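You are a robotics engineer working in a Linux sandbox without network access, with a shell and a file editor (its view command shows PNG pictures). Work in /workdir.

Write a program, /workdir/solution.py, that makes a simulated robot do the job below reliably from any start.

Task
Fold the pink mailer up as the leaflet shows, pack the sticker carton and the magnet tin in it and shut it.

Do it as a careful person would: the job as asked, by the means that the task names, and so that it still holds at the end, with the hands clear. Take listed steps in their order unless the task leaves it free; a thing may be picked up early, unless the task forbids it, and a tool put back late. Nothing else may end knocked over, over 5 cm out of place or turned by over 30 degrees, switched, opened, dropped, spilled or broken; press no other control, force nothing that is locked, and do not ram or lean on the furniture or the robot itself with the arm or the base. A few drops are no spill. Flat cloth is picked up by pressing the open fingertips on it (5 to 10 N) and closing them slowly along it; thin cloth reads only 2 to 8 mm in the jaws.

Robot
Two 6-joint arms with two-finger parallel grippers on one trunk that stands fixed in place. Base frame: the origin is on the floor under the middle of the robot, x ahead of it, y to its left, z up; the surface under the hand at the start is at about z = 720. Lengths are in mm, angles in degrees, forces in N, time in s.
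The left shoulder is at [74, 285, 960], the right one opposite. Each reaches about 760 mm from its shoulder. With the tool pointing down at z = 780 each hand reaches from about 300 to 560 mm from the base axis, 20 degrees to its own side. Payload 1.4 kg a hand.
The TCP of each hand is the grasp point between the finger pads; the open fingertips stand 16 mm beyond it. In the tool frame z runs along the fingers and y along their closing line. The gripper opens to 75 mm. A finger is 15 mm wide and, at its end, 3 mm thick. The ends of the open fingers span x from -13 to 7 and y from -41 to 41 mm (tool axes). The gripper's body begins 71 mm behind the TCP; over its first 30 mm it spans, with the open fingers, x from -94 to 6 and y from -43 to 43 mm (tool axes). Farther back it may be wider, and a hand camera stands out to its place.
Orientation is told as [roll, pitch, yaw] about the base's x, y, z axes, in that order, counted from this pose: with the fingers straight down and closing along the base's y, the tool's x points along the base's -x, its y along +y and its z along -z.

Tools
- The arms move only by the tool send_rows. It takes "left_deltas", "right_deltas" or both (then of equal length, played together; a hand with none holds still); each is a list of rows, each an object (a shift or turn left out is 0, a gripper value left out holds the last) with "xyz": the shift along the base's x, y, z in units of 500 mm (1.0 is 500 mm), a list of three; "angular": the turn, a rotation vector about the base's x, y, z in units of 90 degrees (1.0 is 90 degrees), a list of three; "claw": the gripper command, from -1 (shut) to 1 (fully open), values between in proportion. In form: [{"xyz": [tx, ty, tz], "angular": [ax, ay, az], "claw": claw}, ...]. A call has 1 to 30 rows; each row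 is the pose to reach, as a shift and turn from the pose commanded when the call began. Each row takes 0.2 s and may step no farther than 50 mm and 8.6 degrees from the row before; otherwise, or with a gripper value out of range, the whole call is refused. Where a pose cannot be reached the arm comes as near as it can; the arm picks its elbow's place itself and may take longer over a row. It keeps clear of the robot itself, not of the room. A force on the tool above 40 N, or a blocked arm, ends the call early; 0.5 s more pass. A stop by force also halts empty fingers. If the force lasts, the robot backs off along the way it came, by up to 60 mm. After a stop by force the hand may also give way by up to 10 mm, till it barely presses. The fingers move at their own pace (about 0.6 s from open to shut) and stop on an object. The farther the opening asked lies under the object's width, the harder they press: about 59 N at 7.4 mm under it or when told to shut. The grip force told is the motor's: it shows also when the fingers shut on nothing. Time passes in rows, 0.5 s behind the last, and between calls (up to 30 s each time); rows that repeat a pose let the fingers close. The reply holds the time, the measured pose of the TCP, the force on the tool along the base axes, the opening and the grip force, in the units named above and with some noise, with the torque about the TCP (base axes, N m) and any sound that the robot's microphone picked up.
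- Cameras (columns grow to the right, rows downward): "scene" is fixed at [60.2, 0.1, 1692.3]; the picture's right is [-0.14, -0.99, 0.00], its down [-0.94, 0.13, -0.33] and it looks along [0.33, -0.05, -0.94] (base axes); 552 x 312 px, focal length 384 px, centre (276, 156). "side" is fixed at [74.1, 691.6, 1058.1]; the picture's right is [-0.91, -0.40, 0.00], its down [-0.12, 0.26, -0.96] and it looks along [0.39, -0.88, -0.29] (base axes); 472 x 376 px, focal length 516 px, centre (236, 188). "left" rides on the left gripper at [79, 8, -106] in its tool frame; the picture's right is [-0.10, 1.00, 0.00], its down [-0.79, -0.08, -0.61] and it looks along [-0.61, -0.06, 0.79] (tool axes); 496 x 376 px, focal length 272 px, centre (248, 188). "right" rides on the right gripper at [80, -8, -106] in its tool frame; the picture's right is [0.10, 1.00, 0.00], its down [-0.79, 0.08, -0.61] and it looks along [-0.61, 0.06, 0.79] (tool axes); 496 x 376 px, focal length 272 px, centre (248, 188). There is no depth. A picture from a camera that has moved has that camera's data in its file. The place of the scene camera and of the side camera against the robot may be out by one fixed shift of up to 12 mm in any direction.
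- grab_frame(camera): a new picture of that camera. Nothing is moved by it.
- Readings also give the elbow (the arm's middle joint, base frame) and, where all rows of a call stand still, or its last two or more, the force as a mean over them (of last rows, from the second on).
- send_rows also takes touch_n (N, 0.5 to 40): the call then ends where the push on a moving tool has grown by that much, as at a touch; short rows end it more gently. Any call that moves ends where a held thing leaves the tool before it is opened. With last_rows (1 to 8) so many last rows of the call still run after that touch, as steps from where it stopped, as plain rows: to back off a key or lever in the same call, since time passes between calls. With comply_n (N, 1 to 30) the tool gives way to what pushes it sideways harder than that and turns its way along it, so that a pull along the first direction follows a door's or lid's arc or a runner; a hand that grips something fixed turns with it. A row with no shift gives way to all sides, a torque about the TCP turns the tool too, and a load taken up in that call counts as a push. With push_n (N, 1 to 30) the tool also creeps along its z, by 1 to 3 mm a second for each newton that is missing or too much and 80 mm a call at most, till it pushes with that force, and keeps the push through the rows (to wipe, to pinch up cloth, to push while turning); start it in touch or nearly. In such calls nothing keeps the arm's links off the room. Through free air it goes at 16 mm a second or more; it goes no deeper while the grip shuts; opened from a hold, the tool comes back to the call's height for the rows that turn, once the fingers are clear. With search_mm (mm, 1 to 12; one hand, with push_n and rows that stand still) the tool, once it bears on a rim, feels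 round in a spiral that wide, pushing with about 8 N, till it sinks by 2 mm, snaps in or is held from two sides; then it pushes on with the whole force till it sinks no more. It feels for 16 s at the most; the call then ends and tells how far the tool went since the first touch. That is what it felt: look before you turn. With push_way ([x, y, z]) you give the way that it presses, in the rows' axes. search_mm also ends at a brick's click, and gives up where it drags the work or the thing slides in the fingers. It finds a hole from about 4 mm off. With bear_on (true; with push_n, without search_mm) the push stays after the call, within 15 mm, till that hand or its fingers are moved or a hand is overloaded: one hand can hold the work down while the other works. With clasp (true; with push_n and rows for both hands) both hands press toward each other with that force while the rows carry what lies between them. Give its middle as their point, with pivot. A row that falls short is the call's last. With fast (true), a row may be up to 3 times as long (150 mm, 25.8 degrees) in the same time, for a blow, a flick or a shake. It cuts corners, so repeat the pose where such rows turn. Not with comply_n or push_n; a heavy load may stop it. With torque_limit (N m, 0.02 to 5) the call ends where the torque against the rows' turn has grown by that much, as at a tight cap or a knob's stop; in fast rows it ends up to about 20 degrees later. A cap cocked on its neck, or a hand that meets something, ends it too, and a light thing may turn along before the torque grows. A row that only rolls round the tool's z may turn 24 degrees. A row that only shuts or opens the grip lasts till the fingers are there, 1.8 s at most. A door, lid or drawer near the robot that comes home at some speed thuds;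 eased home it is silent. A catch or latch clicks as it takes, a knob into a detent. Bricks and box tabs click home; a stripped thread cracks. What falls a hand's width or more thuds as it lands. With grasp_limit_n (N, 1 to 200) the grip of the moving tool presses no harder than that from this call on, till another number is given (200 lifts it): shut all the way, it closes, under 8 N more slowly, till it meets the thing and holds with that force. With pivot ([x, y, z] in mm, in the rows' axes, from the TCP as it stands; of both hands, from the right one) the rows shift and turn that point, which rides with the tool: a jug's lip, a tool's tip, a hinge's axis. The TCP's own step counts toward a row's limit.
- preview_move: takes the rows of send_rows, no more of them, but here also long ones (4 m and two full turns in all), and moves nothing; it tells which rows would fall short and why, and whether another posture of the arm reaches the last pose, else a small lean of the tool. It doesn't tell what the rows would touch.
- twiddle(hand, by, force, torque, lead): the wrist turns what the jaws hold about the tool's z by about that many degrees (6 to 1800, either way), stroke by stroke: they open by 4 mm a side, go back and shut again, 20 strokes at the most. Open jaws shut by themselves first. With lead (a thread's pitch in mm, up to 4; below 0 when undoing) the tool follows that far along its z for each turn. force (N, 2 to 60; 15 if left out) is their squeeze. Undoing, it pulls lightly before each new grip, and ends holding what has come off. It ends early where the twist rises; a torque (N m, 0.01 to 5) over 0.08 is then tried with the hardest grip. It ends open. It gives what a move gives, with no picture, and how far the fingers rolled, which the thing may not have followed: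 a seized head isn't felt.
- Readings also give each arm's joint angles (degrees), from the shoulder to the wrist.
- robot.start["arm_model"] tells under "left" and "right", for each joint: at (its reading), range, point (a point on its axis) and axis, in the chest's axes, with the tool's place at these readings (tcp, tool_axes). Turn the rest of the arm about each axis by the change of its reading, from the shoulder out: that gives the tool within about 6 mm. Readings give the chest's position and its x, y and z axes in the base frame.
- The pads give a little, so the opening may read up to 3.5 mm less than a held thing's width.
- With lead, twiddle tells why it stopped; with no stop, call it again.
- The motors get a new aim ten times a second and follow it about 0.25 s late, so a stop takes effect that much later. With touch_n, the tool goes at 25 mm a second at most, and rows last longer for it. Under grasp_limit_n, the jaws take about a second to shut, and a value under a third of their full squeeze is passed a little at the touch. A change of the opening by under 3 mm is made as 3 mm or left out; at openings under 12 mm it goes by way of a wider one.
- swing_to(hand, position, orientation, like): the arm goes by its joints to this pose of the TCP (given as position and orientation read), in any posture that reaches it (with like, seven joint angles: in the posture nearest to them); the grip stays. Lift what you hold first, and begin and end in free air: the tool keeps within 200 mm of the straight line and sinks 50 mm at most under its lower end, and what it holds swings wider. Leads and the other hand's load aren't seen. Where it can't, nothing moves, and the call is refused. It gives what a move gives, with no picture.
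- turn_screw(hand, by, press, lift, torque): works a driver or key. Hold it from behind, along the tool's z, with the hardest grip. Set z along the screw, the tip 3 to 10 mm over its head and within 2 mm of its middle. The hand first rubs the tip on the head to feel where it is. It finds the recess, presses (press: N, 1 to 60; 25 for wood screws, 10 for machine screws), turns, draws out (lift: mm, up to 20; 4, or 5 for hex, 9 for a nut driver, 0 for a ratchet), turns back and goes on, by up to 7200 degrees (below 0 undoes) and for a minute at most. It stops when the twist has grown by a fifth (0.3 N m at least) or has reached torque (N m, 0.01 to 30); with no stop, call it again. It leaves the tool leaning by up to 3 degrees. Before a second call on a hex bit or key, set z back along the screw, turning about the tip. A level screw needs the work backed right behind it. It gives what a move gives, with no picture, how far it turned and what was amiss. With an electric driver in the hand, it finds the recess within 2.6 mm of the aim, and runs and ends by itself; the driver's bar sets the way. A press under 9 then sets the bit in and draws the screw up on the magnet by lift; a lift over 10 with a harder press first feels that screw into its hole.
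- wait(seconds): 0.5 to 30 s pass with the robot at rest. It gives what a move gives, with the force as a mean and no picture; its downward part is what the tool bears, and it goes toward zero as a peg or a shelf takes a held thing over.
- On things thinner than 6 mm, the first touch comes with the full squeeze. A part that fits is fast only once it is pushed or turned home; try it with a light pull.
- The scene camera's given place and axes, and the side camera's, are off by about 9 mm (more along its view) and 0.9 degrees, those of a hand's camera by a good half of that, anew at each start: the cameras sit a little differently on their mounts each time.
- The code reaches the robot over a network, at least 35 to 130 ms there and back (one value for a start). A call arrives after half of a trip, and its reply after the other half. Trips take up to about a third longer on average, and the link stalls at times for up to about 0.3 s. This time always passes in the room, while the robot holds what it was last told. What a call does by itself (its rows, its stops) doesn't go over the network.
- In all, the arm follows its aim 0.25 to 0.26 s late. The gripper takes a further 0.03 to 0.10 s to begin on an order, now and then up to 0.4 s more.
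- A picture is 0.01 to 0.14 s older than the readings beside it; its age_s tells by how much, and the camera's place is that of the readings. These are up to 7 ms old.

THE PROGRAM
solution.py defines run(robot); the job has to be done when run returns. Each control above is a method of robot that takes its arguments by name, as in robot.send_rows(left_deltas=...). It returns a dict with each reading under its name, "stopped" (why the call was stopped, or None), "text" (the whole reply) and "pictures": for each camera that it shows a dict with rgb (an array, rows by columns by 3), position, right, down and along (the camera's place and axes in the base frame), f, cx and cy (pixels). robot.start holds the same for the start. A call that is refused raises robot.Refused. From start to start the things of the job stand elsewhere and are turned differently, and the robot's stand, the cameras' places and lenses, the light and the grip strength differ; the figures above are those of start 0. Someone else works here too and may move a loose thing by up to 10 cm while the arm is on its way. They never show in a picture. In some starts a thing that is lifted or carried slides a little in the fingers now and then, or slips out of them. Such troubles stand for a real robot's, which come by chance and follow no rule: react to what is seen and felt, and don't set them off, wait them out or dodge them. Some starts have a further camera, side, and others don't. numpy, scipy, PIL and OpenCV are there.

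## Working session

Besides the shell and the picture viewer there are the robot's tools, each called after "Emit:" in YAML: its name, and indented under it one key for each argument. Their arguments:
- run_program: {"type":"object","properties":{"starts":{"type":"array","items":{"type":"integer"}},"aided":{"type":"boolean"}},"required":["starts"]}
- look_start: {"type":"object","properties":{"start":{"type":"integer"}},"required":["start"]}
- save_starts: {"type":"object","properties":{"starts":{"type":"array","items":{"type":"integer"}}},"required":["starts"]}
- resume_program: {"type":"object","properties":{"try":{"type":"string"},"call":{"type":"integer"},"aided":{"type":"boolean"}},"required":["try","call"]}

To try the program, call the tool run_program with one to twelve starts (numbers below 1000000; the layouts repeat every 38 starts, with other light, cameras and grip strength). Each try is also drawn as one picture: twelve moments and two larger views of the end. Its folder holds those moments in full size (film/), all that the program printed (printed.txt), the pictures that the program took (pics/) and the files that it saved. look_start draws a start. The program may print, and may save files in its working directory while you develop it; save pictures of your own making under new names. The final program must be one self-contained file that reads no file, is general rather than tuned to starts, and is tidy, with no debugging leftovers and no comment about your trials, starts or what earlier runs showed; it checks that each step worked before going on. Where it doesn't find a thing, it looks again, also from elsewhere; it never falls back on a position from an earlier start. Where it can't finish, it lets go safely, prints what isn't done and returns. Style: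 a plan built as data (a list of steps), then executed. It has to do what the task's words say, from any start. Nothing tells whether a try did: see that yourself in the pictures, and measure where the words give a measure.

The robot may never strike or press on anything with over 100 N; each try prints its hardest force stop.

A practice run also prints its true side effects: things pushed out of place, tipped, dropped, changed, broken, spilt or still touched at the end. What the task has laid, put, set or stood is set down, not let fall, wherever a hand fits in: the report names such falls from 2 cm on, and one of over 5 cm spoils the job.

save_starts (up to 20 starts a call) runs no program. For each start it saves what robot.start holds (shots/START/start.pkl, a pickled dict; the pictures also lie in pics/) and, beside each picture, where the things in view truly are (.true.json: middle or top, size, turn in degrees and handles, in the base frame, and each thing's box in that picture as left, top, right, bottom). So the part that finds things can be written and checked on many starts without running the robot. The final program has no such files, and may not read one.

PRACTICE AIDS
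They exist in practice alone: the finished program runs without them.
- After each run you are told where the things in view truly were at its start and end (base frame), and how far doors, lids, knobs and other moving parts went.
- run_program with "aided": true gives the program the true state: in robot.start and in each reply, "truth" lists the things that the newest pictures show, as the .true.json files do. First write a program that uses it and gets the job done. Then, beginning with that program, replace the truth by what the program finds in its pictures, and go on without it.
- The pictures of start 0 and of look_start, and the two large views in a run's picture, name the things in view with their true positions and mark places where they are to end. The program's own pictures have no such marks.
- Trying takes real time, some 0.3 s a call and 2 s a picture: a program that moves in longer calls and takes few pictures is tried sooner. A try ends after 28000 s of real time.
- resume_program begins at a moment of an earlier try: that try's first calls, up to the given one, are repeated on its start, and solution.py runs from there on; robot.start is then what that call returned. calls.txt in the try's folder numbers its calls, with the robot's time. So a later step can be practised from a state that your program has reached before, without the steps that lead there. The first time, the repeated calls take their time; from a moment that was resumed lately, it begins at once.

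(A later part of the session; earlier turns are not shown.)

```bash
cd /workdir; cat src/10_geometry.py src/30_arms.py
```

```text
import re
from collections import namedtuple

import cv2
import numpy as np
from scipy.optimize import least_squares
from scipy.spatial.distance import cdist
from scipy.spatial.transform import Rotation

# ---------------------------------------------------------------- frames

TABLE_Z = 720.0
UP = np.array([0.0, 0.0, 1.0])
TOOL_DOWN = np.diag([-1.0, 1.0, -1.0])
HANDS = ("left", "right")


def unit(v):
    v = np.asarray(v, float)
    return v / np.linalg.norm(v)


def turn(axis, degrees):
    return cv2.Rodrigues(unit(axis) * np.radians(degrees))[0]


def frame(rotation=None, position=(0, 0, 0)):
    result = np.eye(4)
    if rotation is not None:
        result[:3, :3] = rotation
    result[:3, 3] = position
    return result


def inverse(f):
    return frame(f[:3, :3].T, -f[:3, :3].T @ f[:3, 3])


def apply(f, points):
    return np.asarray(points, float) @ f[:3, :3].T + f[:3, 3]


def twist(x):
    """The frame given by a rotation vector in degrees and a shift."""
    return frame(cv2.Rodrigues(np.radians(np.asarray(x[:3], float)))[0], x[3:6])


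def turn_about(point, axis, degrees):
    rotation = turn(axis, degrees)
    return frame(rotation, point - rotation @ np.asarray(point, float))


def on_table(x, y, yaw):
    return frame(turn(UP, yaw), (x, y, TABLE_Z))


def yaw_of(f):
    return np.degrees(np.arctan2(f[1, 0], f[0, 0]))


def wrap(degrees):
    return (degrees + 180.0) % 360.0 - 180.0


# ---------------------------------------------------------------- the mailer
# The mailer's frame lies on the table under the middle of its floor, with x
# along its long side and y toward the lid. Outlines are those of the flat blank.

CARD = 2.6
FLOOR_X, FLOOR_Y, WALL = 93.1, 56.5, 59.2
EAR_X, EAR_END = 89.9, 142.2
TOP_X, INNER_X, INNER_END = 152.3, 159.2, 217.0
LID_Y, TUCK_Y, TUCK_END = 115.7, 225.3, 278.0
WING_X, WING_END = 82.0, 131.7
SLOT_X, SLOT_Y = (84.3, 88.7), (18.0, 42.0)


def mirrored(points, sx=1, sy=1):
    return [(sx * x, sy * y) for x, y in points]


def both_halves(points):
    return points + mirrored(points, sx=-1)[::-1]


def mailer_panels():
    """name: (parent, a point of the hinge, the way from the hinge into the panel, outline)."""
    notch = [(10 * np.sin(a), -LID_Y + 10 * np.cos(a)) for a in np.radians([90, 68, 45, 22, 1])]
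    corner = [(58.5 + 19 * np.cos(a), TUCK_END - 19 + 19 * np.sin(a)) for a in np.radians([0, 22, 45, 68, 90])]
    panels = {
        "floor": (None, None, None, both_halves([(FLOOR_X, -FLOOR_Y), (FLOOR_X, FLOOR_Y)])),
        "front": ("floor", (0, -FLOOR_Y), (0, -1), both_halves([(EAR_X, -FLOOR_Y), (EAR_X, -LID_Y)] + notch)),
        "back": ("floor", (0, FLOOR_Y), (0, 1), both_halves([(EAR_X, FLOOR_Y), (EAR_X, LID_Y)])),
        "lid": ("back", (0, LID_Y), (0, 1), both_halves([(WING_X, LID_Y), (WING_X, TUCK_Y)])),
        "tuck": ("lid", (0, TUCK_Y), (0, 1), both_halves([(77.5, TUCK_Y)] + corner)),
    }
    ear = [(EAR_X, 59.8), (138.5, 60.6), (EAR_END, 64.5), (EAR_END, 97.8), (117.3, 111.8), (EAR_X, 113.8)]
    wing = [(WING_X, 117.8), (94, 120.7), (104, 127.2), (113.8, 136.6), (123.7, 151), (WING_END, 164),
            (WING_END, 200.8), (WING_X, 218.3)]
    for s, side in ((-1, "left"), (1, "right")):
        def strip(x0, y0, x1, y1):
            return mirrored([(x0, -y0), (x1, -y1), (x1, y1), (x0, y0)], s)
        panels[side + " outer"] = ("floor", (s * FLOOR_X, 0), (s, 0), strip(FLOOR_X, 58, TOP_X, 58))
        panels[side + " top"] = (side + " outer", (s * TOP_X, 0), (s, 0), strip(TOP_X, 54.8, INNER_X, 54.6))
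        panels[side + " inner"] = (side + " top", (s * INNER_X, 0), (s, 0), strip(INNER_X, 54.6, INNER_END, 51.8))
        panels[side + " front ear"] = ("front", (s * EAR_X, 0), (s, 0), mirrored(ear, s, -1))
        panels[side + " back ear"] = ("back", (s * EAR_X, 0), (s, 0), mirrored(ear, s))
        panels[side + " wing"] = ("lid", (s * WING_X, 0), (s, 0), mirrored(wing, s))
    return panels


PANELS = mailer_panels()
SLOTS = [mirrored([(SLOT_X[0], SLOT_Y[0]), (SLOT_X[1], SLOT_Y[0]), (SLOT_X[1], SLOT_Y[1]), (SLOT_X[0], SLOT_Y[1])],
                  sx, sy) for sx in (-1, 1) for sy in (-1, 1)]


NAMES = list(PANELS)


class Mailer:
    """Where the mailer lies and how far each crease is folded, named by the panel beyond it."""

    def __init__(self, place, angles=None):
        self.place = place
        self.angles = dict.fromkeys(NAMES[1:], 0.0) | (angles or {})

    def but(self, angles=None, place=None):
        return Mailer(self.place if place is None else place, self.angles | (angles or {}))

    def frames(self):
        """For each panel, the frame that takes it from the flat blank to where it is."""
        frames = {"floor": self.place}
        for name, angle in self.angles.items():
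            parent, hinge, way, _ = PANELS[name]
            frames[name] = frames[parent] @ turn_about((*hinge, CARD / 2), (way[1], -way[0], 0), angle)
        return frames

    def outlines(self):
        return [apply(f, [(x, y, CARD / 2) for x, y in PANELS[name][3]]) for name, f in self.frames().items()]

# ---------------------------------------------------------------- the arms

JOINT_RANGE = np.array([[-148, 173], [-88, 118], [20, 175], [-88, 88], [2, 178], [-118, 118]], float)
JOINT_STIFFNESS = np.array([80, 80, 80, 10, 10, 10]) * 1000.0
JOINT_FRICTION = np.array([4, 5, 4, 1, 0.7, 0.5])
UPPER_ARM, FOREARM, FOREARM_RISE, WRIST = 264.0, 245.0, 60.0, 74.0
WRIST_TO_TCP = np.array([44.0, 0.0, 166.3])
TIP = np.array([0.5, 0.0, 16.0])
FULL_WIDTH = 75.0


class Trouble(Exception):
    """A step that could not be done."""


def spin(axis, degrees):
    """A turn about one of the three coordinate axes."""
    c, s = np.cos(np.radians(degrees)), np.sin(np.radians(degrees))
    i, j = (axis + 1) % 3, (axis + 2) % 3
    rotation = np.eye(3)
    rotation[i, i], rotation[i, j], rotation[j, i], rotation[j, j] = c, -s, s, c
    return rotation


def arm_links(side, q):
    """The frames of turret, upper arm, forearm, wrist, hand and tool; side is 1 on the left and -1 on the right."""
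    steps = (((60, 300 * side, 960), 2, -side * q[0]), ((20, 0, 0), 1, q[1]), ((0, 0, UPPER_ARM), 1, q[2]),
             ((-FOREARM_RISE, 0, FOREARM), 1, q[3]), ((0, 0, WRIST), 0, side * (90 - q[4])))
    links = [np.eye(4)]
    for shift, axis, angle in steps:
        links.append(links[-1] @ frame(spin(axis, angle), shift))
    roll = spin(2, -side * q[5])
    return links[1:] + [links[-1] @ frame(roll, roll @ WRIST_TO_TCP)]


def arm_joints(side, tool):
    """The joint angles that put the tool there, or None beyond the arm's length."""
    x, z = tool[:3, 0], tool[:3, 2]
    wrist = apply(tool, -WRIST_TO_TCP) - (60, 300 * side, 960)
    heading = np.arctan2(wrist[1], wrist[0])
    out, across = np.array([np.cos(heading), np.sin(heading), 0]), np.array([-np.sin(heading), np.cos(heading), 0])
    pitch = np.arctan2(z @ out, z[2]) % (2 * np.pi)
    inward = np.cos(pitch) * out - np.sin(pitch) * UP
    roll = np.arctan2(np.cross(z, inward) @ x, inward @ x)
    r, h = wrist @ out - WRIST * np.sin(pitch) - 20, wrist[2] - WRIST * np.cos(pitch)
    a, b, d = UPPER_ARM, np.hypot(FOREARM, FOREARM_RISE), np.hypot(r, h)
    if not 60 < d < a + b:
        return None
    shoulder = np.arctan2(r, h) - np.arccos((a * a + d * d - b * b) / (2 * a * d))
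    elbow = np.pi - np.arccos((a * a + b * b - d * d) / (2 * a * b)) + np.arctan2(FOREARM_RISE, FOREARM)
    return np.degrees([-side * heading, shoulder, elbow, pitch - shoulder - elbow,
                       np.pi / 2 + side * np.arcsin(np.clip(z @ across, -1, 1)), -side * roll])


HAND_BALLS = np.array([(-70, 18, -92, 27), (-70, -18, -92, 27), (-18, 18, -92, 27), (-18, -18, -92, 27), (-44, 0, -122, 44),
                       (-44, 0, -166, 50), (86, 0, -116, 28), (35, 0, -105, 16)], float)
FINGER_BALLS = np.array([(0, 2, 8, 8), (-8, 3, -10, 15), (-20, 8, -34, 20), (-12, 12, -58, 19), (-42, 12, -52, 19),
                        (-72, 12, -62, 19)], float)


def arm_balls(side, q, width):
    """The arm as balls: middle and radius."""
    links = arm_links(side, q)
    hand = np.vstack([HAND_BALLS] + [(FINGER_BALLS + (0, width / 2, 0, 0)) * (1, s, 1, 1) for s in (-1, 1)])
    joints = [links[1][:3, 3], links[2][:3, 3], apply(links[2], (-60, 0, 50)), links[3][:3, 3], links[4][:3, 3]]
    limbs = [(*(a + (b - a) * k / n), radius) for a, b, radius, n in zip(joints, joints[1:], (50, 50, 40, 48), (7, 2, 6, 2))
             for k in range(n)]
    return np.vstack([np.column_stack([apply(links[-1], hand[:, :3]), hand[:, 3]]), limbs])


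def tool_at(tip, pointing, camera_side):
    """The tool's frame with the middle of the fingertips at a point."""
    z = unit(pointing)
    x = unit(camera_side - z * np.dot(camera_side, z))
    rotation = np.column_stack([x, np.cross(z, x), z])
    return frame(rotation, tip - rotation @ TIP)


def shifted(f, shift):
    return frame(f[:3, :3], f[:3, 3] + shift)


def between(a, b, share):
    rotation = cv2.Rodrigues(cv2.Rodrigues(b[:3, :3] @ a[:3, :3].T)[0] * share)[0] @ a[:3, :3]
    return frame(rotation, a[:3, 3] + share * (b[:3, 3] - a[:3, 3]))


def apart(a, b):
    """The distance and the angle between two frames."""
    cosine = (np.trace(b[:3, :3] @ a[:3, :3].T) - 1) / 2
    return np.linalg.norm(b[:3, 3] - a[:3, 3]), np.degrees(np.arccos(np.clip(cosine, -1, 1)))


class Arm:
    """One arm: what it reads, what it was told, and how the truth differs from both."""

    def __init__(self, name, start):
        self.name, self.side = name, 1 if name == "left" else -1
        self.offsets, self.shift = np.zeros(6), np.zeros(3)
        self.read(start)
        self.command, self.opening = self.reading, FULL_WIDTH
        self.mount = inverse(self.reading) @ Picture(start["pictures"][name]).camera

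    def read(self, reply):
        rotation = Rotation.from_euler("xyz", reply[self.name + "_orientation"], degrees=True).as_matrix()
        self.reading = frame(rotation @ TOOL_DOWN, reply[self.name + "_position"])
        self.width = reply[self.name + "_width"]
        self.force = np.array(reply[self.name + "_ft_force"])

    def at_joints(self, q):
        return shifted(arm_links(self.side, q + self.offsets)[-1], self.shift)

    def as_true(self, tool):
        q = arm_joints(self.side, tool)
        return tool if q is None else self.at_joints(q)

    def joints_for(self, pose):
        q = arm_joints(self.side, shifted(pose, -self.shift))
        return None if q is None else q - self.offsets

    @property
    def pose(self):
        return self.as_true(self.reading)

    @property
    def aim(self):
        return self.as_true(self.command)

    @property
    def tip(self):
        return apply(self.pose, TIP)

    def balls(self, pose=None, width=None):
        q = self.joints_for(self.pose if pose is None else pose)
        return arm_balls(self.side, q + self.offsets, self.width if width is None else width) + (*self.shift, 0)

    def levers(self, q):
        tip = apply(self.at_joints(q), TIP)
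        return np.array([apply(self.at_joints(q + 0.01 * step), TIP) - tip for step in np.eye(6)]) / np.radians(0.01)

    def pressing(self, pose, force):
        """The aim at which the soft arm, held at a pose, presses with a force at its fingertips."""
        q = self.joints_for(pose)
        if q is None:
            raise Trouble(f"the {self.name} hand cannot reach")
        return self.at_joints(q + np.degrees(self.levers(q) @ force / JOINT_STIFFNESS))

    def push(self):
        """The force with which the fingertips press, told by how far the joints lag."""
        q = self.joints_for(self.pose)
        torques = np.radians(self.joints_for(self.aim) - q) * JOINT_STIFFNESS
        return np.linalg.lstsq(self.levers(q) / JOINT_FRICTION[:, None], torques / JOINT_FRICTION, rcond=None)[0]

    def margin(self, pose):
        """How many degrees the joints stay inside their ranges at a true pose."""
        q = self.joints_for(pose)
        return -90.0 if q is None else min((q - JOINT_RANGE[:, 0]).min(), (JOINT_RANGE[:, 1] - q).min())


class Rig:
    """Moves the hands along true poses and takes pictures with true camera places."""

    def __init__(self, robot):
        self.robot = robot
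        self.arms = {name: Arm(name, robot.start) for name in HANDS}
        self.scene_fix, self.levels = np.eye(4), {}

    def take(self, reply):
        for arm in self.arms.values():
            arm.read(reply)
        return reply

    def move(self, paths, step=40.0, swing=8.0, hold=0, carrying=False, **options):
        """Plays {hand: [pose or (pose, opening), ...]} together. Tells why it stopped early, or None."""
        legs = max(len(path) for path in paths.values())
        now = {name: (self.arms[name].aim, self.arms[name].opening) for name in paths}
        rows = {name: [] for name in paths}
        for leg in range(legs):
            goals = {name: path[min(leg, len(path) - 1)] for name, path in paths.items()}
            goals = {name: goal if isinstance(goal, tuple) else (goal, now[name][1]) for name, goal in goals.items()}
            gaps = np.array([apart(now[name][0], goals[name][0]) for name in paths])
            count = max(1, int(np.ceil((gaps / (step, swing)).max() - 1e-3)))
            for name in paths:
                (a, open_a), (b, open_b) = now[name], goals[name]
                rows[name] += [(between(a, b, share), open_a + share * (open_b - open_a))
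                               for share in np.arange(1, count + 1) / count]
            now = goals
        for name in paths:
            rows[name] += rows[name][-1:] * hold
            if min(self.arms[name].margin(pose) for pose, _ in rows[name]) < -3:
                raise Trouble(f"the {name} hand cannot reach")
        for first in range(0, len(rows[name]), 30):
            stopped = self.send({name: rows[name][first:first + 30] for name in paths}, options)
            if stopped and "left the tool" in stopped and not carrying:
                done = first + int(re.search(r"row (\d+)", stopped + " row 1")[1]) - 1
                return self.move({name: rows[name][done:] for name in paths}, step, swing, **options)
            if stopped:
                return stopped
        return None

    def travel(self, hand, poses, opening):
        """Takes a hand through some poses by its joints, and lets it come to rest."""
        arm = self.arms[hand]
        path, joints = [], [arm.joints_for(pose) for pose in [arm.aim] + poses]
        for a, b in zip(joints, joints[1:]):
            fine = [arm.at_joints(a + share * (b - a)) for share in np.linspace(0, 1, 9)]
            count = int(8 * max((np.array(apart(p, q)) / (45, 8)).max() for p, q in zip(fine, fine[1:]))) + 1
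            path += [(arm.at_joints(a + (k + 1) / count * (b - a)), opening) for k in range(count)]
        return self.move({hand: path}, step=48, swing=8.4, hold=1)

    def send(self, rows, options):
        deltas, ends = {}, {}
        for name, poses in rows.items():
            arm = self.arms[name]
            deltas[name + "_deltas"] = []
            for pose, opening in poses:
                goal = arm_links(arm.side, arm.joints_for(pose))[-1]
                swing = Rotation.from_matrix(goal[:3, :3] @ arm.command[:3, :3].T).as_rotvec(degrees=True)
                deltas[name + "_deltas"].append({"xyz": ((goal[:3, 3] - arm.command[:3, 3]) / 500).tolist(),
                                                 "angular": (swing / 90).tolist(),
                                                 "claw": float(np.clip(2 * opening / FULL_WIDTH - 1, -1, 1))})
            ends[name] = (goal, opening)
        reply = self.take(self.robot.send_rows(**deltas, **options))
        for name, (goal, opening) in ends.items():
            arm = self.arms[name]
            arm.command, arm.opening = goal, opening
            if reply["stopped"] or f"{name} hand out of reach" in reply["text"]:
                self.aim_anew(arm, reply)
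        return reply["stopped"]

    def aim_anew(self, arm, reply):
        """After a call that ended early, tells the arm to stay where it reads, so that its command is known again."""
        arm.command, arm.opening = arm.reading, arm.width
        try:
            self.take(self.robot.swing_to(hand=arm.name, position=reply[arm.name + "_position"],
                                          orientation=reply[arm.name + "_orientation"],
                                          like=reply[arm.name + "_joint angles"]))
        except self.robot.Refused as e:
            print("refused", e)

    def settle(self, goals, within=0.8, tries=3):
        """Trims the commands of hands in free air till they truly stand at their goals."""
        for _ in range(tries):
            errors = {name: goal[:3, 3] - self.arms[name].pose[:3, 3] for name, goal in goals.items()}
            errors = {name: error for name, error in errors.items() if np.linalg.norm(error) > within}
            if not errors:
                break
            self.move({name: [frame(goals[name][:3, :3], self.arms[name].aim[:3, 3] + error)]
                       for name, error in errors.items()})

    def look(self, name):
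        picture = Picture(self.robot.grab_frame(camera=name)["pictures"][name], self.levels.get(name))
        if name in self.arms:
            picture.camera = self.arms[name].pose @ self.arms[name].mount
            hide_gripper(picture, self.arms[name].pose, self.arms[name].width, 6)
        else:
            picture.camera, picture.slack = self.scene_fix @ picture.camera, (0.05, 1.0)
        for arm in self.arms.values():
            if arm.name != name:
                hide_balls(picture, arm.balls())
        return picture
```

```bash
cd /workdir; cat src/50_job.py src/60_folding.py; cat dev/x.py dev/e20.py
```

```text
# ---------------------------------------------------------------- keeping track and keeping clear

BEAM_X, BEAM_TOP = 160.0, 875.0
CARD_GRID = np.array([(x, y, CARD / 2) for x in np.arange(-216, 217, 12.0) for y in np.arange(-114, 280, 12.0)])
CARD_PANEL = np.concatenate([panel_at(CARD_GRID[:, :2]).astype(int) - 1, RIM_PANEL[::3]])
CARD_GRID = np.vstack([CARD_GRID, RIM_POINT[::3] + CARD / 2 * UP])[CARD_PANEL >= 0]
CARD_PANEL = CARD_PANEL[CARD_PANEL >= 0]


def card_points(mailer):
    return placed(np.array(list(mailer.frames().values())), CARD_PANEL, CARD_GRID)


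def gap(balls, others):
    return (cdist(balls[:, :3], others[:, :3]) - balls[:, 3:] - others[:, 3]).min()


def beam_gap(balls):
    hand = balls[:len(HAND_BALLS) + 2 * len(FINGER_BALLS)]
    return (np.hypot(np.maximum(hand[:, 0] - BEAM_X, 0), np.maximum(hand[:, 2] - BEAM_TOP, 0)) - hand[:, 3]).min()


def other(hand):
    return HANDS[1 - HANDS.index(hand)]


class Job:
    """The robot and what it knows of the things on the table."""

    def __init__(self, robot):
        self.rig = Rig(robot)
        self.arms = self.rig.arms
        self.mailer = None

    def obstacles(self):
        if self.mailer is None:
            return np.zeros((1, 4))
        return np.pad(card_points(self.mailer), ((0, 0), (0, 1)), constant_values=3)

    def room(self, hand, pose, width, obstacles):
        balls = self.arms[hand].balls(pose, width)
        return min(gap(balls, obstacles), beam_gap(balls) + 10, (balls[:, 2] - balls[:, 3]).min() - TABLE_Z)

    def route(self, hand, goal, width):
        """The shortest of some ways by the joints to a pose that keeps clear of everything."""
        arm = self.arms[hand]
        obstacles = np.vstack([self.obstacles(), self.arms[other(hand)].balls()])
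        start, width = arm.aim, max(width, arm.opening)
        needed = min(20, self.room(hand, start, width, obstacles) - 2, self.room(hand, goal, width, obstacles) - 2)

        def ways_out(pose):
            shifts = [(0, 0, 70), (0, 0, 150), (-30, 0, 220), -80 * pose[:3, 2], (0, 110 * arm.side, 60), (-60, 60 * arm.side, 60)]
            return [[]] + [[via] for via in (shifted(pose, shift) for shift in shifts) if arm.margin(via) > 0]

        def length(poses):
            return sum(np.linalg.norm(b[:3, 3] - a[:3, 3]) + 20 for a, b in zip([start] + poses, poses))

        routes = [first + middle + last + [goal] for first in ways_out(start) for last in ways_out(goal)
                  for middle in ([], [shifted(PARKED[hand], (0, 0, 60))])]
        best = (-np.inf, None)
        for poses in sorted(routes, key=length):
            joints = [arm.joints_for(pose) for pose in [start] + poses]
            least = np.inf
            for q in (a + share * (b - a) for a, b in zip(joints, joints[1:]) for share in np.arange(1, 13) / 12):
                least = min(least, self.room(hand, arm.at_joints(q), width, obstacles))
                if least < best[0]:
                    break
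            if least >= needed:
                return poses
            if least > best[0]:
                best = (least, poses)
        print("tight route", hand, best[0], needed)
        return best[1]

    def go(self, hand, pose, width=None):
        """Takes a hand through free air to a pose."""
        arm = self.arms[hand]
        width = arm.opening if width is None else width
        if arm.margin(pose) < -3:
            raise Trouble(f"the {hand} hand cannot reach")
        if np.any(np.array(apart(arm.aim, pose)) > 0.5) or width != arm.opening:
            if self.rig.travel(hand, self.route(hand, pose, width), width):
                raise Trouble(f"the {hand} hand met something on its way")

    def watch(self, hand, target=None):
        """Takes a hand to where its camera looks at the mailer from its own side."""
        arm = self.arms[hand]
        target = apply(self.mailer.place, (0, 15, 40)) if target is None else target
        obstacles = np.vstack([self.obstacles(), self.arms[other(hand)].balls()])
        for distance in range(340, 560, 25):
            for ahead in (0.15, 0.4, -0.1, 0.7):
                pose = tool_at(target, (ahead, -0.75 * arm.side, -1), np.array([-1.0, 0.3 * arm.side, 0]))
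                eye = target - distance * pose[:3, :3] @ unit([-0.35, 0, 0.94])
                pose = shifted(pose, eye - apply(pose, arm.mount[:3, 3]))
                if arm.margin(pose) > 5 and self.room(hand, pose, FULL_WIDTH, obstacles) > 45:
                    return self.go(hand, pose)
        return self.go(hand, PARKED[hand])

    def track(self, cameras=("scene", "left", "right"), choices=None, loose=None):
        """Looks at the mailer, and takes over its place and the best of some choices of angles."""
        for hand in HANDS:
            if hand in cameras:
                self.watch(hand)
        pictures = [self.rig.look(name) for name in cameras]
        loose = {name: 3.0 for name, angle in self.mailer.angles.items() if angle} | (loose or {})
        fits = []
        for reach, turns in ((0, None), (40, np.arange(-15, 16, 3)), (140, np.arange(-60, 61, 4))):
            guess = search_mailer(pictures[0], self.mailer, reach, turns) if reach else self.mailer
            for group in choices or []:
                guess = scan_creases(pictures, guess, group)
            fits.append(Fit(pictures, guess, loose=loose))
            if fits[-1].share() > 0.7:
                break
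        fit = max(fits, key=Fit.share)
        self.mailer = fit.mailer
        return fit

# ---------------------------------------------------------------- strokes
# Strokes are told in the mailer's frame, mirrored so that x points to one chosen end of it. An attitude is how far
# the wrist leans toward that end and toward the front, and how far the camera is turned from the front to that end.

NO_FORCE = np.zeros(3)
Key = namedtuple("Key", "tip attitude width force", defaults=(0.0, NO_FORCE))
END = {"left": -1, "right": 1}
OUT, BACK = np.array([1.0, 0.0, 0.0]), np.array([0.0, 1.0, 0.0])


def ray(way, angle, length=1.0, toward=UP):
    """A way turned toward another, square to it, by an angle."""
    return length * (np.cos(np.radians(angle)) * way + np.sin(np.radians(angle)) * toward)


def across(way, lean):
    """The attitude in which the fingers close along a way and the wrist leans that way."""
    return lean * way[0], -lean * way[1], 90 * abs(way[1])


class Hand:
    """One hand at work on the mailer as it lies now."""

    def __init__(self, job, name, end=None):
        self.job, self.rig, self.name, self.arm = job, job.rig, name, job.arms[name]
        self.mirror = np.array([end or END[name], 1, 1])

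    def pose(self, key, place=None):
        lean, pitch, roll = np.radians(key.attitude)
        return (self.job.mailer.place if place is None else place) @ tool_at(
            self.mirror * key.tip, self.mirror * (-np.tan(lean), np.tan(pitch), -1),
            self.mirror * (np.sin(roll), -np.cos(roll), 0))

    @property
    def tip(self):
        return self.mirror * apply(inverse(self.job.mailer.place), self.arm.tip)

    @property
    def push(self):
        return self.mirror * (self.arm.push() @ self.job.mailer.place[:3, :3])

    def stroke(self, keys, step=10.0, **options):
        axes = self.job.mailer.place[:3, :3] * self.mirror
        path = [(self.arm.pressing(self.pose(key), axes @ key.force), key.width) for key in keys]
        if self.rig.move({self.name: path}, step=step, **options):
            raise Trouble(f"the {self.name} hand was stopped")

    def reach(self, key, back=45.0):
        """Comes to a pose in free air along the fingers."""
        pose = self.pose(key)
        self.job.go(self.name, shifted(pose, -back * pose[:3, 2]), key.width)
        self.stroke([key], 15)
        self.rig.settle({self.name: pose}, 1.5)

    def set_down(self, key):
        """Sets the fingertips down and keeps them pressed there."""
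        free = key._replace(force=NO_FORCE)
        self.reach(free._replace(tip=key.tip + 10 * UP), 40)
        self.stroke([free._replace(tip=key.tip - 3 * UP), key], 6)

    def withdraw(self, back=70.0, width=None):
        """Stops pressing and draws the fingers straight back."""
        pose, width = self.arm.pose, self.arm.opening if width is None else width
        self.rig.move({self.name: [(pose, width), (shifted(pose, -back * pose[:3, 2]), width)]}, step=15)

    def sweep(self, crease, way, end, radius, lean, most=22.0):
        """Pushes a flap round its crease with the fingertips, leading them by the force it takes. Tells how far it got."""
        angle = -90.0
        for _ in range(30):
            offset = self.tip - crease
            angle, last = (np.degrees(np.arctan2(offset @ UP, offset @ way)) + 60) % 360 - 60, angle
            force = max(0.0, self.push @ ray(way, angle + 90))
            if angle > end - 2 or force > most:
                break
            lead, more = (14, 0.5) if angle > last + 7 else (7, 2.5)
            self.stroke([Key(crease + ray(way, a, radius(a)), across(way, lean(a)), 0, ray(way, a + 82, force + more))
                         for a in np.linspace(angle, min(angle + lead, end + 2), 3)[1:]], 8)
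        return angle

    def rock(self, crease, way, length):
        """Raises a flat flap a little: one finger stands beside its crease, the other takes its edge, and the hand rocks."""
        def key(angle, span, width=0.0, force=27.0):
            inner = crease + (length - min(span, 71)) * way
            return Key(inner + ray(way, angle, span / 2), across(way, -angle), width, -force * UP)

        self.set_down(key(-3, FULL_WIDTH, FULL_WIDTH))
        self.stroke([key(-3, 69)], hold=4, grasp_limit_n=16)
        for angle in (8, 16, 24, 31):
            self.stroke([key(angle, 67)], 6, swing=4)
        self.stroke([key(31, 68, FULL_WIDTH, 8)], hold=2, grasp_limit_n=200)
        self.stroke([Key(key(31, 68).tip + 8 * way + rise * UP, across(way, lean), FULL_WIDTH)
                     for rise, lean in ((25, -25), (55, -5))], 30)

    def slip_under(self, crease, way, length, lean):
        """Slides the shut fingers along the table under the edge of a flap that is raised a little."""
        self.reach(Key(crease + (length + 16) * way + 10 * UP, across(way, lean)), 35)
        self.stroke([Key(crease + (length + out) * way + CARD / 2 * UP, across(way, lean)) for out in (11, -14)], 7)


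# ---------------------------------------------------------------- folding

def ramp(*points):
    return lambda angle: np.interp(angle, *zip(*points))


def hold(hand, tip, way, lean, against):
    """Holds the mailer down against a hand that works on a flap lying that way."""
    hand.set_down(Key(tip + CARD * UP, across(-way, lean), 0, against * way - 28 * UP))


def lay_over(hand, crease, way, lean):
    """Pushes a wall over till it lies nearly flat on the floor, so that it springs back to upright."""
    hand.sweep(crease, way, 166, ramp((0, 50), (60, 45)), lean, most=24)
    hand.stroke([Key(crease + ray(way, angle, 45), across(way, lean(angle))) for angle in range(160, 50, -20)], 9)


def raise_front(job, holder, worker):
    crease, way = np.array([25, -FLOOR_Y, 0]), -BACK
    worker.rock(crease, way, WALL)
    job.mailer = job.mailer.but({"front": 15.0})
    hold(holder, np.array([25, 28, 0]), way, 30, 3)
    worker.slip_under(crease, way, WALL, 50)
    lay_over(worker, crease, way, ramp((20, 50), (80, 38)))
    job.mailer = job.mailer.but({"front": 90.0, "left front ear": -42.0, "right front ear": -42.0})
    worker.withdraw()
    holder.withdraw()


def raise_back(job, holder, worker):
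    crease, way, attitude = np.array([25, FLOOR_Y, 0]), BACK, across(BACK, 45)
    worker.rock(np.array([25, TUCK_Y, 0]), way, TUCK_END - TUCK_Y)
    job.mailer = job.mailer.but({"tuck": 15.0})
    hold(holder, np.array([25, -16, 0]), way, 15, 6)
    worker.slip_under(crease, way, TUCK_END - FLOOR_Y - 3, 45)
    worker.sweep(crease, way, 95, ramp((0, 200), (30, 190), (60, 165)), ramp((0, 45)))
    worker.stroke([Key(crease + ray(way, angle, radius), attitude) for angle, radius in ((60, 165), (25, 165), (10, 110))], 20)
    worker.stroke([Key(crease + ray(way, 15, 50), attitude)], 15)
    lay_over(worker, crease, way, ramp((0, 45)))
    worker.stroke([Key(crease + out * way + 25 * UP, attitude) for out in (110, 200)], 20)
    job.mailer = job.mailer.but({"back": 85.0, "lid": -30.0})
    holder.withdraw(90)


def hold_floor(holder):
    holder.set_down(Key(np.array([42, -12, CARD]), (0, 18, 0), 30, -25 * UP))


def fold_ear(job, hand, wall):
    """Pushes an ear round, low down so that its wall is not tilted, till it lies nearly against the wall."""
    name, away = f"{hand.name} {wall} ear", BACK if wall == "back" else -BACK
    hinge = EAR_X * OUT + FLOOR_Y * away + ray(away, job.mailer.angles[wall], 14)

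    def key(angle, force=0.0, off=7.0, radius=38.0):
        attitudes = ((50, 0, 0), (50, 30, -25), (32, 40, 25)) if wall == "back" else ((45, 15, 20), (45, 10, -20), (45, 10, -20))
        attitude = [np.interp(angle, (0, 90, 160), column) for column in zip(*attitudes)]
        push = ray(OUT, angle + 90, 1, -away)
        return Key(hinge + ray(OUT, angle, radius, -away) - off * push, attitude, 0, force * push)

    splay = (EAR_END - EAR_X) * np.sin(np.radians(max(0, -job.mailer.angles[name])))
    outside = key(0, off=splay + 25, radius=27)
    hand.reach(outside if wall == "back" else outside._replace(attitude=(38, 10, 80)))
    hand.stroke([key(0, 0.5, 15, 30)] + [key(angle, 0.5 + angle / 100) for angle in range(16, 161, 16)])
    hand.stroke([key(angle) for angle in (140, 120, 100, 80, 60)] + [key(55, off=35)], 15)
    job.mailer = job.mailer.but({name: 85.0})


def cup(outer, roll, width=None, lean=None, force=(0, 0, 0), sink=0.0):
    """The key with one fingertip on the side's inner wall and the other behind its outer wall, or at a width and lean."""
    inner = FLOOR_X * OUT + ray(OUT, outer, WALL) + ray(OUT, outer + roll / 2, INNER_X - TOP_X) + ray(OUT, outer + roll, 34)
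    inner += ray(OUT, outer + roll - 90, CARD / 2) + (CARD / 2 - sink) * UP
    if width is None:
        across = (FLOOR_X + CARD / 2) * OUT + ray(OUT, outer, 27) - inner
        width, lean = np.linalg.norm(across), np.degrees(np.arctan2(-across[2], across[0]))
    return Key(inner + ray(OUT, -lean, width / 2), (lean, 10, 0), width, force)
def true_state(job):
    t=tr(job.rig.robot); M={'fw':'front','bw':'back','l':'lid','tf':'tuck'}
    for s in ('left','right'): M.update({s[0]+k:s+' '+v for k,v in dict(fe='front ear',be='back ear',ow='outer',wt='top',iw='inner',lw='wing').items()})
    job.mailer=job.mailer.but({M[k]:v for k,v in t.items() if k in M})
def pinch_turn(job,hand,goal):
    m=job.mailer; fw=m.angles['front']
    k=Key(np.array([45,-FLOOR_Y,0])+ray(-BACK,fw,38),(12,90-fw,90),40)
    hand.reach(k,50); hand.rig.move({hand.name:[(hand.arm.aim,0.5)]},hold=3)
    hand.rig.move({hand.name:[shifted(hand.pose(k,between(m.place,goal,s)),2*UP) for s in np.linspace(0,1,9)[1:]]},step=15,swing=6)
    job.mailer=m.but(place=goal); hand.rig.move({hand.name:[(hand.arm.aim,40)]},hold=2); hand.withdraw(60)
def look(job,tag,cams=('scene','left','right')):
    job.rig.robot.grab_frame(camera='scene'); true_state(job)
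    spy=job.rig.robot; t=spy.__dict__.get('trace'); spy.trace=None
    for h in HANDS:
        if h in cams: job.watch(h)
    for c in cams[::-1]: spy.grab_frame(camera=c); true_state(job)
    fit=job.track(cams); report(job,fit,tag); checkpoint(spy,job,tag); spy.trace=t; return fit
def quiet(spy,f,*a):
    t=spy.__dict__.get('trace'); spy.trace=None; f(*a); spy.trace=t
_settle=Rig.settle
def _qs(self,*a,**k):
    t=self.robot.__dict__.get('trace'); self.robot.trace=None; _settle(self,*a,**k); self.robot.trace=t
Rig.settle=_qs
_go=Job.go
def _qg(self,*a,**k):
    t=self.rig.robot.__dict__.get('trace'); self.rig.robot.trace=None; _go(self,*a,**k); self.rig.robot.trace=t
Job.go=_qg
def run(robot):
    spy,job=restore(robot,'043_start19/ck_0117.pkl'); rig=job.rig; snap(rig); spy.trace=job
    L,R=Hand(job,'left',-1),Hand(job,'right',-1)
    raise_back(job,R,L); look(job,'back')
    job.go('right',PARKED['right']); quiet(spy,pinch_turn,job,L,on_table(420,0,-90)); look(job,'turned')
    L,R=Hand(job,'left'),Hand(job,'right')
    for w,h in ((R,L),(L,R)):
        quiet(spy,hold_floor,h); fold_ear(job,w,'back'); fold_ear(job,w,'front'); w.withdraw(); h.withdraw(); look(job,'ears')
```

```bash
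cd /workdir; cat src/20_vision.py src/40_calibrate.py
```

```text
# ---------------------------------------------------------------- pictures

MAP_SCALE, MAP_ORIGIN = 4.0, np.array([-240.0, -140.0])


def panel_map():
    """A picture of the flat blank that holds each panel's number, from 1."""
    numbers = np.zeros((int(440 * MAP_SCALE), int(480 * MAP_SCALE)), np.uint8)
    outlines = [(n, panel[3]) for n, panel in enumerate(PANELS.values(), 1)] + [(0, slot) for slot in SLOTS]
    for number, outline in outlines:
        cv2.fillPoly(numbers, [np.round((outline - MAP_ORIGIN) * MAP_SCALE).astype(np.int32)], number)
    return numbers


PANEL_MAP = panel_map()


def panel_at(xy):
    cells = np.round((xy - MAP_ORIGIN) * MAP_SCALE)
    cells = np.clip(np.nan_to_num(cells), 0, np.array(PANEL_MAP.shape[::-1]) - 1).astype(int)
    return PANEL_MAP[cells[..., 1], cells[..., 0]]


def rim_points(spacing=4.0):
    """Points on the panels' outlines: panel index, place, outward normal, and whether the card is cut there."""
    rows = []
    for index, outline in [(n, panel[3]) for n, panel in enumerate(PANELS.values())] + [(0, slot) for slot in SLOTS]:
        corners = np.array(outline, float)
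        for a, b in zip(corners, np.roll(corners, -1, 0)):
            count = int(round(np.linalg.norm(b - a) / spacing))
            for point in a + (b - a) * (np.arange(count)[:, None] + 0.5) / max(count, 1):
                for normal in (unit([a[1] - b[1], b[0] - a[0]]) * sign for sign in (1, -1)):
                    if panel_at(point - 0.8 * normal) == index + 1 != panel_at(point + 0.8 * normal):
                        rows.append((index, *point, 0, *normal, 0, panel_at(point + 0.8 * normal) == 0))
    rows = np.array(rows)
    return rows[:, 0].astype(int), rows[:, 1:4], rows[:, 4:7], rows[:, 7] > 0


RIM_PANEL, RIM_POINT, RIM_NORMAL, RIM_CUT = rim_points()


class Picture:
    """A picture with its camera, whose frame has x to the right, y down and z along the view."""

    def __init__(self, shot, level=None):
        self.rgb = np.asarray(shot["rgb"], np.float32)
        axes = np.column_stack([shot["right"], shot["down"], shot["along"]])
        self.camera = frame(Rotation.from_matrix(axes).as_matrix(), shot["position"])
        self.focal, self.centre = shot["f"], np.array([shot["cx"], shot["cy"]]) - 0.5
        self.pink = self.rgb @ np.float32([1, -2, 1])
        self.soft = cv2.GaussianBlur(self.rgb, (0, 0), 1)
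        self.pinkness = self.soft @ np.float32([1, -2, 1]) / (self.soft.sum(2) + 60)
        self.level = np.percentile(self.pinkness, 98.5) - 0.055 if level is None else level
        self.free = np.ones(self.pink.shape, np.float32)
        self.slack = (0.15, 0.7)

    @property
    def eye(self):
        return self.camera[:3, 3]

    def project(self, points, camera=None):
        local = apply(inverse(self.camera if camera is None else camera), points)
        return self.centre + self.focal * local[..., :2] / np.maximum(local[..., 2:], 1.0)

    def ray(self, pixel, camera=None):
        offset = (np.asarray(pixel, float) - self.centre) / self.focal
        rotation = (self.camera if camera is None else camera)[:3, :3]
        return np.concatenate([offset, np.ones_like(offset[..., :1])], -1) @ rotation.T

    def on_level(self, pixel, z):
        return to_level(self.eye, self.ray(pixel), z)

    def evidence(self):
        """1 where the mailer shows, -1 where the table or the room's floor does, 0 elsewhere."""
        pink = self.pinkness > self.level
        tinted = self.soft @ np.float32([1, 0, -1]) > 0.07 * self.soft.sum(2)
        return self.free * (pink.astype(np.float32) - (tinted & ~pink))

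    def covered(self, outlines):
        mask = np.zeros(self.pink.shape, np.uint8)
        for outline in outlines:
            cv2.fillPoly(mask, [np.clip(self.project(outline) * 8, -3e4, 3e4).astype(np.int32)], 1, shift=3)
        return mask


def to_level(eye, rays, z):
    return eye + rays * (z - eye[2]) / np.minimum(rays[..., 2:], -1e-3)


def sample(image, pixels):
    pixels = np.clip(pixels, -50, 5000).astype(np.float32)
    if pixels.ndim == 2:
        return sample(image, pixels[:, None])[:, 0]
    return cv2.remap(image, pixels[..., 0], pixels[..., 1], cv2.INTER_LINEAR, borderValue=0)


def from_above(picture, image, middle, cells, cell, z=TABLE_Z):
    """An image redrawn as a map of a level, with x along its rows and so many cells to each side of a middle."""
    x, y = np.meshgrid(*[middle[k] + np.arange(-cells, cells + 1) * cell for k in (0, 1)])
    return sample(image, picture.project(np.stack([x, y, np.full_like(x, z)], -1)))


def search_mailer(picture, mailer, reach, turns, cell=4.0):
    """The mailer at the place within a reach, and the turn, that fits a picture best."""
    half, spare = int(330 / cell), int(reach / cell)
    middle = mailer.place[:3, 3]
    evidence = from_above(picture, picture.evidence(), middle, half + spare, cell, TABLE_Z + CARD / 2)
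    best = (-np.inf, None)
    for yaw in yaw_of(mailer.place) + np.asarray(turns):
        shape = np.zeros((2 * half + 1,) * 2, np.float32)
        for outline in mailer.but(place=on_table(*middle[:2], yaw)).outlines():
            shadow = to_level(picture.eye, outline - picture.eye, TABLE_Z + CARD / 2) - middle
            cv2.fillPoly(shape, [np.clip(8 * (shadow[:, :2] / cell + half), -3e4, 3e4).astype(np.int32)], 1, shift=3)
        pattern = 1.5 * shape - 0.5 * cv2.dilate(shape, np.ones((9, 9)))
        _, score, _, corner = cv2.minMaxLoc(cv2.matchTemplate(evidence, pattern, cv2.TM_CCORR))
        if score > best[0]:
            best = (score, on_table(*(middle[:2] + (np.array(corner) - spare) * cell), yaw))
    return mailer.but(place=best[1])


def scan_creases(pictures, mailer, choices):
    """The mailer with the best of some choices of angles, by how it covers what is pink."""
    evidences = [picture.evidence() for picture in pictures]

    def score(angles):
        outlines = mailer.but(angles).outlines()
        return sum(cv2.sumElems(evidence * picture.covered(outlines))[0] for picture, evidence in zip(pictures, evidences))

    return mailer.but(max(choices, key=score))


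def find_steps(picture, pixels, normals, radius):
    """Along each normal, how far off the pink ends and how sharply (0 where it can't be seen)."""
    if not len(pixels):
        return np.zeros(0), np.zeros(0)
    steps = np.arange(-radius - 2.5, radius + 3, 0.5)
    lines = pixels[:, None] + steps[None, :, None] * normals[:, None]
    profile = sample(picture.pink, lines)
    along = normals[:, None, ::-1] * [1, -1]
    profile = (profile + sample(picture.pink, lines + along) + sample(picture.pink, lines - along)) / 3
    kernel = np.float32([[0.5, 1, 1, 0.7, 0, -0.7, -1, -1, -0.5]]) / 3.2
    drop = cv2.filter2D(profile, -1, kernel)
    drop[cv2.erode(sample(picture.free, lines), np.ones((1, 9))) < 0.99] = 0
    weighted = drop * (1 - 0.3 * (steps / (radius + 2.5)) ** 2)
    peak = np.argmax(weighted[:, 4:-4], 1) + 4
    a, b, c = (drop[np.arange(len(peak)), peak + k] for k in (-1, 0, 1))
    offset = steps[peak] + 0.25 * np.clip((a - c) / np.minimum(a - 2 * b + c, -1e-3), -2, 2)
    return offset, np.where((b >= a) & (b >= c) & (a > 0) & (c > 0), b, 0)


def nearest_card(frames, eye, rays):
    """How many ray lengths from an eye each ray first meets the mailer."""
    nearest = np.full(len(rays), np.inf)
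    for number, f in enumerate(frames, 1):
        origin, ways = apply(inverse(f), eye), rays @ f[:3, :3]
        lengths = (CARD * (origin[2] > 0) - origin[2]) / np.where(np.abs(ways[:, 2]) < 1e-9, 1e-9, ways[:, 2])
        hit = (lengths > 0) & (panel_at(origin[:2] + lengths[:, None] * ways[:, :2]) == number)
        nearest = np.where(hit, np.minimum(nearest, lengths), nearest)
    return nearest


def placed(frames, panels, points):
    return np.einsum("nij,nj->ni", frames[panels, :3, :3], points) + frames[panels, :3, 3]


def visible_rim(picture, camera, frames):
    """The rim points at which a picture should show the end of the pink: panel, point, pixel, outward normal."""
    eye = camera[:3, 3]
    upper = np.array([apply(inverse(f), eye)[2] > 0 for f in frames])[RIM_PANEL]
    points = RIM_POINT + np.outer(upper, CARD * UP)
    spots = placed(frames, RIM_PANEL, points)
    pixels = picture.project(spots, camera)

    def moved(step):
        return picture.project(placed(frames, RIM_PANEL, points + step), camera) - pixels

    normals = moved(np.cross(UP, RIM_NORMAL))[:, ::-1] * [1, -1]
    normals /= np.linalg.norm(normals, axis=1, keepdims=True) + 1e-9
    breadth = (moved(-20 * RIM_NORMAL) * normals).sum(1)
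    normals *= -np.sign(breadth)[:, None]
    cut_shows = RIM_CUT & ((moved(np.outer(1 - 2 * upper, CARD * UP)) * normals).sum(1) > 1.3)
    clear = np.isinf(nearest_card(frames, eye, picture.ray(pixels + 2.5 * normals, camera)))
    seen = nearest_card(frames, eye, spots - eye) > 1 - 4 / np.linalg.norm(spots - eye, axis=1)
    keep = seen & (clear | cut_shows) & (np.abs(breadth) > 3) & (sample(picture.free, pixels) > 0.99)
    keep &= (spots - eye) @ camera[:3, 2] > 30
    return RIM_PANEL[keep], points[keep], pixels[keep], normals[keep]


class Fit:
    """The mailer fitted to the pink's edges in some pictures, from a guess and how far that may be off."""

    def __init__(self, pictures, guess, slack=(8.0, 3.0), loose=None, radii=(8, 6, 4, 3, 2)):
        self.pictures, self.guess, self.loose = pictures, guess, loose or {}
        self.spread = np.concatenate([(slack[0], slack[0], slack[1]), list(self.loose.values())]
                                     + [np.repeat(picture.slack, 3) for picture in pictures])
        x = np.zeros(len(self.spread))
        for radius in radii:
            self.match(x, radius)
            result = least_squares(self.misfit, x, loss="cauchy", f_scale=max(0.7, radius / 4), max_nfev=5)
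            x = result.x
        self.mailer, self.cameras = self.state(x)
        self.doubt = dict(zip(["x", "y", "yaw", *self.loose],
                              2 * self.spread * np.sqrt(np.diag(np.linalg.pinv(result.jac.T @ result.jac)))))
        fitting = np.concatenate([mark[0] for mark in self.marks])[np.abs(result.fun[:-len(x)]) < 1.2]
        self.found = np.bincount(fitting, minlength=len(NAMES))

    def state(self, x):
        values = x * self.spread
        angles = {name: self.guess.angles[name] + value for name, value in zip(self.loose, values[3:])}
        twists = values[3 + len(self.loose):].reshape(-1, 6)
        return (self.guess.but(angles, self.guess.place @ twist([0, 0, values[2], *values[:2], 0])),
                [picture.camera @ twist(t) for picture, t in zip(self.pictures, twists)])

    def match(self, x, radius):
        mailer, cameras = self.state(x)
        frames = np.array(list(mailer.frames().values()))
        self.marks, self.expected = [], np.zeros(len(NAMES), int)
        for picture, camera in zip(self.pictures, cameras):
            panels, points, pixels, normals = visible_rim(picture, camera, frames)
            self.expected += np.bincount(panels, minlength=len(NAMES))
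            offset, strength = find_steps(picture, pixels, normals, radius)
            good = strength > max(6.0, 0.25 * np.percentile(np.append(strength, 0), 95))
            self.marks.append((panels[good], points[good], (pixels + offset[:, None] * normals)[good], normals[good]))

    def misfit(self, x):
        mailer, cameras = self.state(x)
        frames = np.array(list(mailer.frames().values()))
        errors = [((picture.project(placed(frames, panels, points), camera) - pixels) * normals).sum(1)
                  for picture, camera, (panels, points, pixels, normals) in zip(self.pictures, cameras, self.marks)]
        return np.concatenate(errors + [0.5 * x])

    def share(self, names=NAMES):
        """How much of the edges that should show of some panels was found."""
        indices = [NAMES.index(name) for name in names]
        return self.found[indices].sum() / (self.expected[indices].sum() + 3)


# A finger's sections, from its tip back: tool z, least and most tool x, thickness.
FINGER = np.array([(16, -5, 6.5, 2.5), (-4, -22, 6.5, 5), (-24, -38, 6.5, 12), (-40, -56, 6.5, 20), (-60, -92, 6.5, 28)])
GRIPPER_BODY = np.array([(x, y, z) for x in (-94, 7) for y in (-65, 65) for z in (-60, -72)], float)


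def finger_section(section, side, width):
    z, x0, x1, thick = section
    return [(x, side * (width / 2 + y), z) for x in (x0, x1) for y in (0, thick)]


def hide_gripper(picture, tool, width, margin):
    """Marks the part of a picture that a gripper covers as not free."""
    parts = [GRIPPER_BODY] + [np.array(finger_section(a, side, width) + finger_section(b, side, width))
                              for a, b in zip(FINGER, FINGER[1:]) for side in (-1, 1)]
    covered = np.zeros(picture.free.shape, np.uint8)
    for part in parts:
        corners = np.clip(picture.project(apply(tool, part)), -2000, 2000)
        cv2.fillConvexPoly(covered, cv2.convexHull(corners.astype(np.int32)), 1)
    picture.free[cv2.dilate(covered, np.ones((2 * margin + 1,) * 2)) > 0] = 0


def hide_balls(picture, balls):
    ring = np.column_stack([np.cos(np.arange(12) * np.pi / 6), np.sin(np.arange(12) * np.pi / 6)])
    outlines = []
    for ball in balls:
        if (ball[:3] - picture.eye) @ picture.camera[:3, 2] > 1.5 * ball[3]:
            across = np.linalg.svd((ball[:3] - picture.eye)[None])[2][1:]
            outlines.append(ball[:3] + (ball[3] + 3) * ring @ across)
    picture.free[picture.covered(outlines) > 0] = 0


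FINGERTIP_MARK = np.array([5.3, 39.7, 16.0])


def find_fingertips(picture, tool):
    """The pixels of the two open fingers' foremost points, or None."""
    grey = cv2.GaussianBlur(picture.rgb.max(2), (0, 0), 0.7)
    found = []
    for side in (-1, 1):
        u, v = np.round(picture.project(apply(tool, FINGERTIP_MARK * [1, side, 1]))).astype(int)
        patch = cv2.resize(grey[v - 35:v + 60, u - 45:u + 45], None, fx=4, fy=4, interpolation=cv2.INTER_LINEAR)
        dark, light = np.percentile(patch[-60:], 15), np.percentile(patch[:120], 30)
        _, labels, stats, _ = cv2.connectedComponentsWithStats((patch < (dark + light) / 2).astype(np.uint8))
        if light < 1.6 * dark or len(stats) < 2:
            return None
        rows, columns = np.nonzero(labels == 1 + np.argmax(stats[1:, cv2.CC_STAT_AREA]))
        top = rows < rows.min() + 8
        if rows.min() < 8 or np.ptp(columns[top]) > 45:
            return None
        found.append(np.array([u - 45 + columns[top].mean() / 4 - 0.375, v - 35 + rows.min() / 4 - 0.5]))
    return np.array(found)

# ---------------------------------------------------------------- calibration

BLANK_MIDDLE = np.array([0.0, 60.0, CARD])
PARKED = {"left": tool_at(np.array([290.0, 380.0, 930.0]), -UP, (-1, 0, 0)),
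          "right": tool_at(np.array([290.0, -380.0, 930.0]), -UP, (-1, 0, 0))}


def viewpoints(arm, target):
    """Poses of different lean and roll from which the hand's camera looks at a point."""
    heading = np.degrees(np.arctan2(target[1] - 300 * arm.side, target[0] - 60))
    poses = []
    for lean, sway, roll in ((10, 0, 0), (5, 20, 55), (25, 20, -10), (25, -20, 10), (5, -20, -55)):
        for extra in range(0, 40, 5):
            rotation = spin(2, heading) @ spin(1, -lean - extra) @ spin(0, sway) @ TOOL_DOWN @ spin(2, roll)
            camera = target - rotation @ unit([-0.33, 0, 0.94]) * (270 + extra)
            pose = frame(rotation, camera - rotation @ arm.mount[:3, 3])
            if arm.margin(pose) > 10 and pose[0, 3] > 240:
                poses.append(pose)
                break
    return poses


def fit_arms(rig, views, tips, place):
    """Fits joint offsets, camera mounts and the blank's place to outline and fingertip sightings."""
    mounts = {name: arm.mount for name, arm in rig.arms.items()}
    spread = np.array([0.35, 0.35, 0.4, 2.5, 2.5, 2.5, 0.35, 0.35, 0.35, 4, 4, 4, 4, 4, 2.5])
    marks = FINGERTIP_MARK * [[1, -1, 1], [1, 1, 1]]

    def adopt(x):
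        for k, (name, arm) in enumerate(rig.arms.items()):
            part = x[15 * k:15 * k + 15] * spread
            arm.offsets, arm.mount, arm.shift = part[:6], mounts[name] @ twist(part[6:12]), np.zeros(3)
            usual = shifted(PARKED[name], (30, -180 * arm.side, 0))
            arm.shift = part[12:] - (arm.as_true(usual) - usual)[:3, 3]
        return place @ twist([0, 0, x[30], x[31], x[32], 0])

    def misfit(x):
        blank = adopt(x)
        errors = [x[:30]]
        for name, reading, picture, points, pixels in views:
            camera = rig.arms[name].as_true(reading) @ rig.arms[name].mount
            errors.append((picture.project(apply(blank, points), camera) - pixels).ravel() / 1.5)
        for name, (picture, pixels) in tips.items():
            errors.append((picture.project(marks, rig.arms[name].mount) - pixels).ravel() / 0.5)
        return np.concatenate(errors)

    result = least_squares(misfit, least_squares(misfit, np.zeros(33)).x, loss="soft_l1")
    return adopt(result.x), float(np.sqrt(np.mean(result.fun ** 2)))


def sight_blank(picture, guess):
    """The camera's place from which the flat blank looks as in a picture, or None; it may be some degrees off."""
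    picture.slack = (4.0, 20.0)
    rough = search_mailer(picture, guess, 70, np.arange(-9, 10, 3))
    fits = []
    for start, radii in ((rough, (16, 12, 8, 5, 3, 2)), (rough, (28, 20, 12, 8, 5, 3, 2)), (guess, (28, 20, 12, 8, 5, 3, 2))):
        fits.append(Fit([picture], start, (8.0, 3.0), radii=radii))
        if fits[-1].share() > 0.6:
            break
    fit = max(fits, key=Fit.share)
    return fit if fit.share() > 0.5 and fit.found.sum() > 75 else None


def pink_level(fit):
    """The pinkness halfway between the fitted blank and what lies round it."""
    picture = fit.pictures[0]
    picture.camera = fit.cameras[0]
    inside = picture.covered(fit.mailer.outlines())
    around = cv2.dilate(inside, np.ones((25, 25))) - inside
    return np.mean([np.median(picture.pinkness[mask * picture.free > 0]) for mask in (inside, around)])


def calibrate(rig, guess):
    """Looks at the flat blank from several sides with each hand, and so learns the arms and the cameras."""
    views, tips = [], {}
    for name, arm in rig.arms.items():
        sightings = []
        for pose in viewpoints(arm, apply(guess.place, BLANK_MIDDLE)):
            rig.travel(name, [pose], FULL_WIDTH)
            picture = rig.look(name)
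            hide_gripper(picture, arm.pose, arm.width, 18)
            sightings.append(find_fingertips(picture, arm.pose))
            fit = sight_blank(picture, guess)
            if fit is not None:
                points = fit.marks[0][1][np.linspace(0, len(fit.marks[0][1]) - 1, 12).astype(int)]
                views.append((name, arm.reading, picture, points,
                              picture.project(apply(fit.mailer.place, points), fit.cameras[0])))
                rig.levels[name] = pink_level(fit)
        sightings = [pixels for pixels in sightings if pixels is not None]
        if sum(view[0] == name for view in views) < 3 or not sightings:
            raise Trouble(f"the {name} camera does not make out the blank")
        tips[name] = (picture, np.median(sightings, 0))
        rig.travel(name, [PARKED[name]], FULL_WIDTH)
    place, misfit = fit_arms(rig, views, tips, guess.place)
    print("calibrated", len(views), round(misfit, 2))
    picture = rig.look("scene")
    picture.slack, told = (0.9, 10.0), picture.camera
    fit = Fit([picture], Mailer(place), (0.1, 0.03), radii=(12, 8, 5, 3, 2))
    rig.scene_fix = fit.cameras[0] @ inverse(told) @ rig.scene_fix
    rig.levels["scene"] = pink_level(fit)
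    print("scene", fit.share(), rig.levels)
    return Mailer(place)
```

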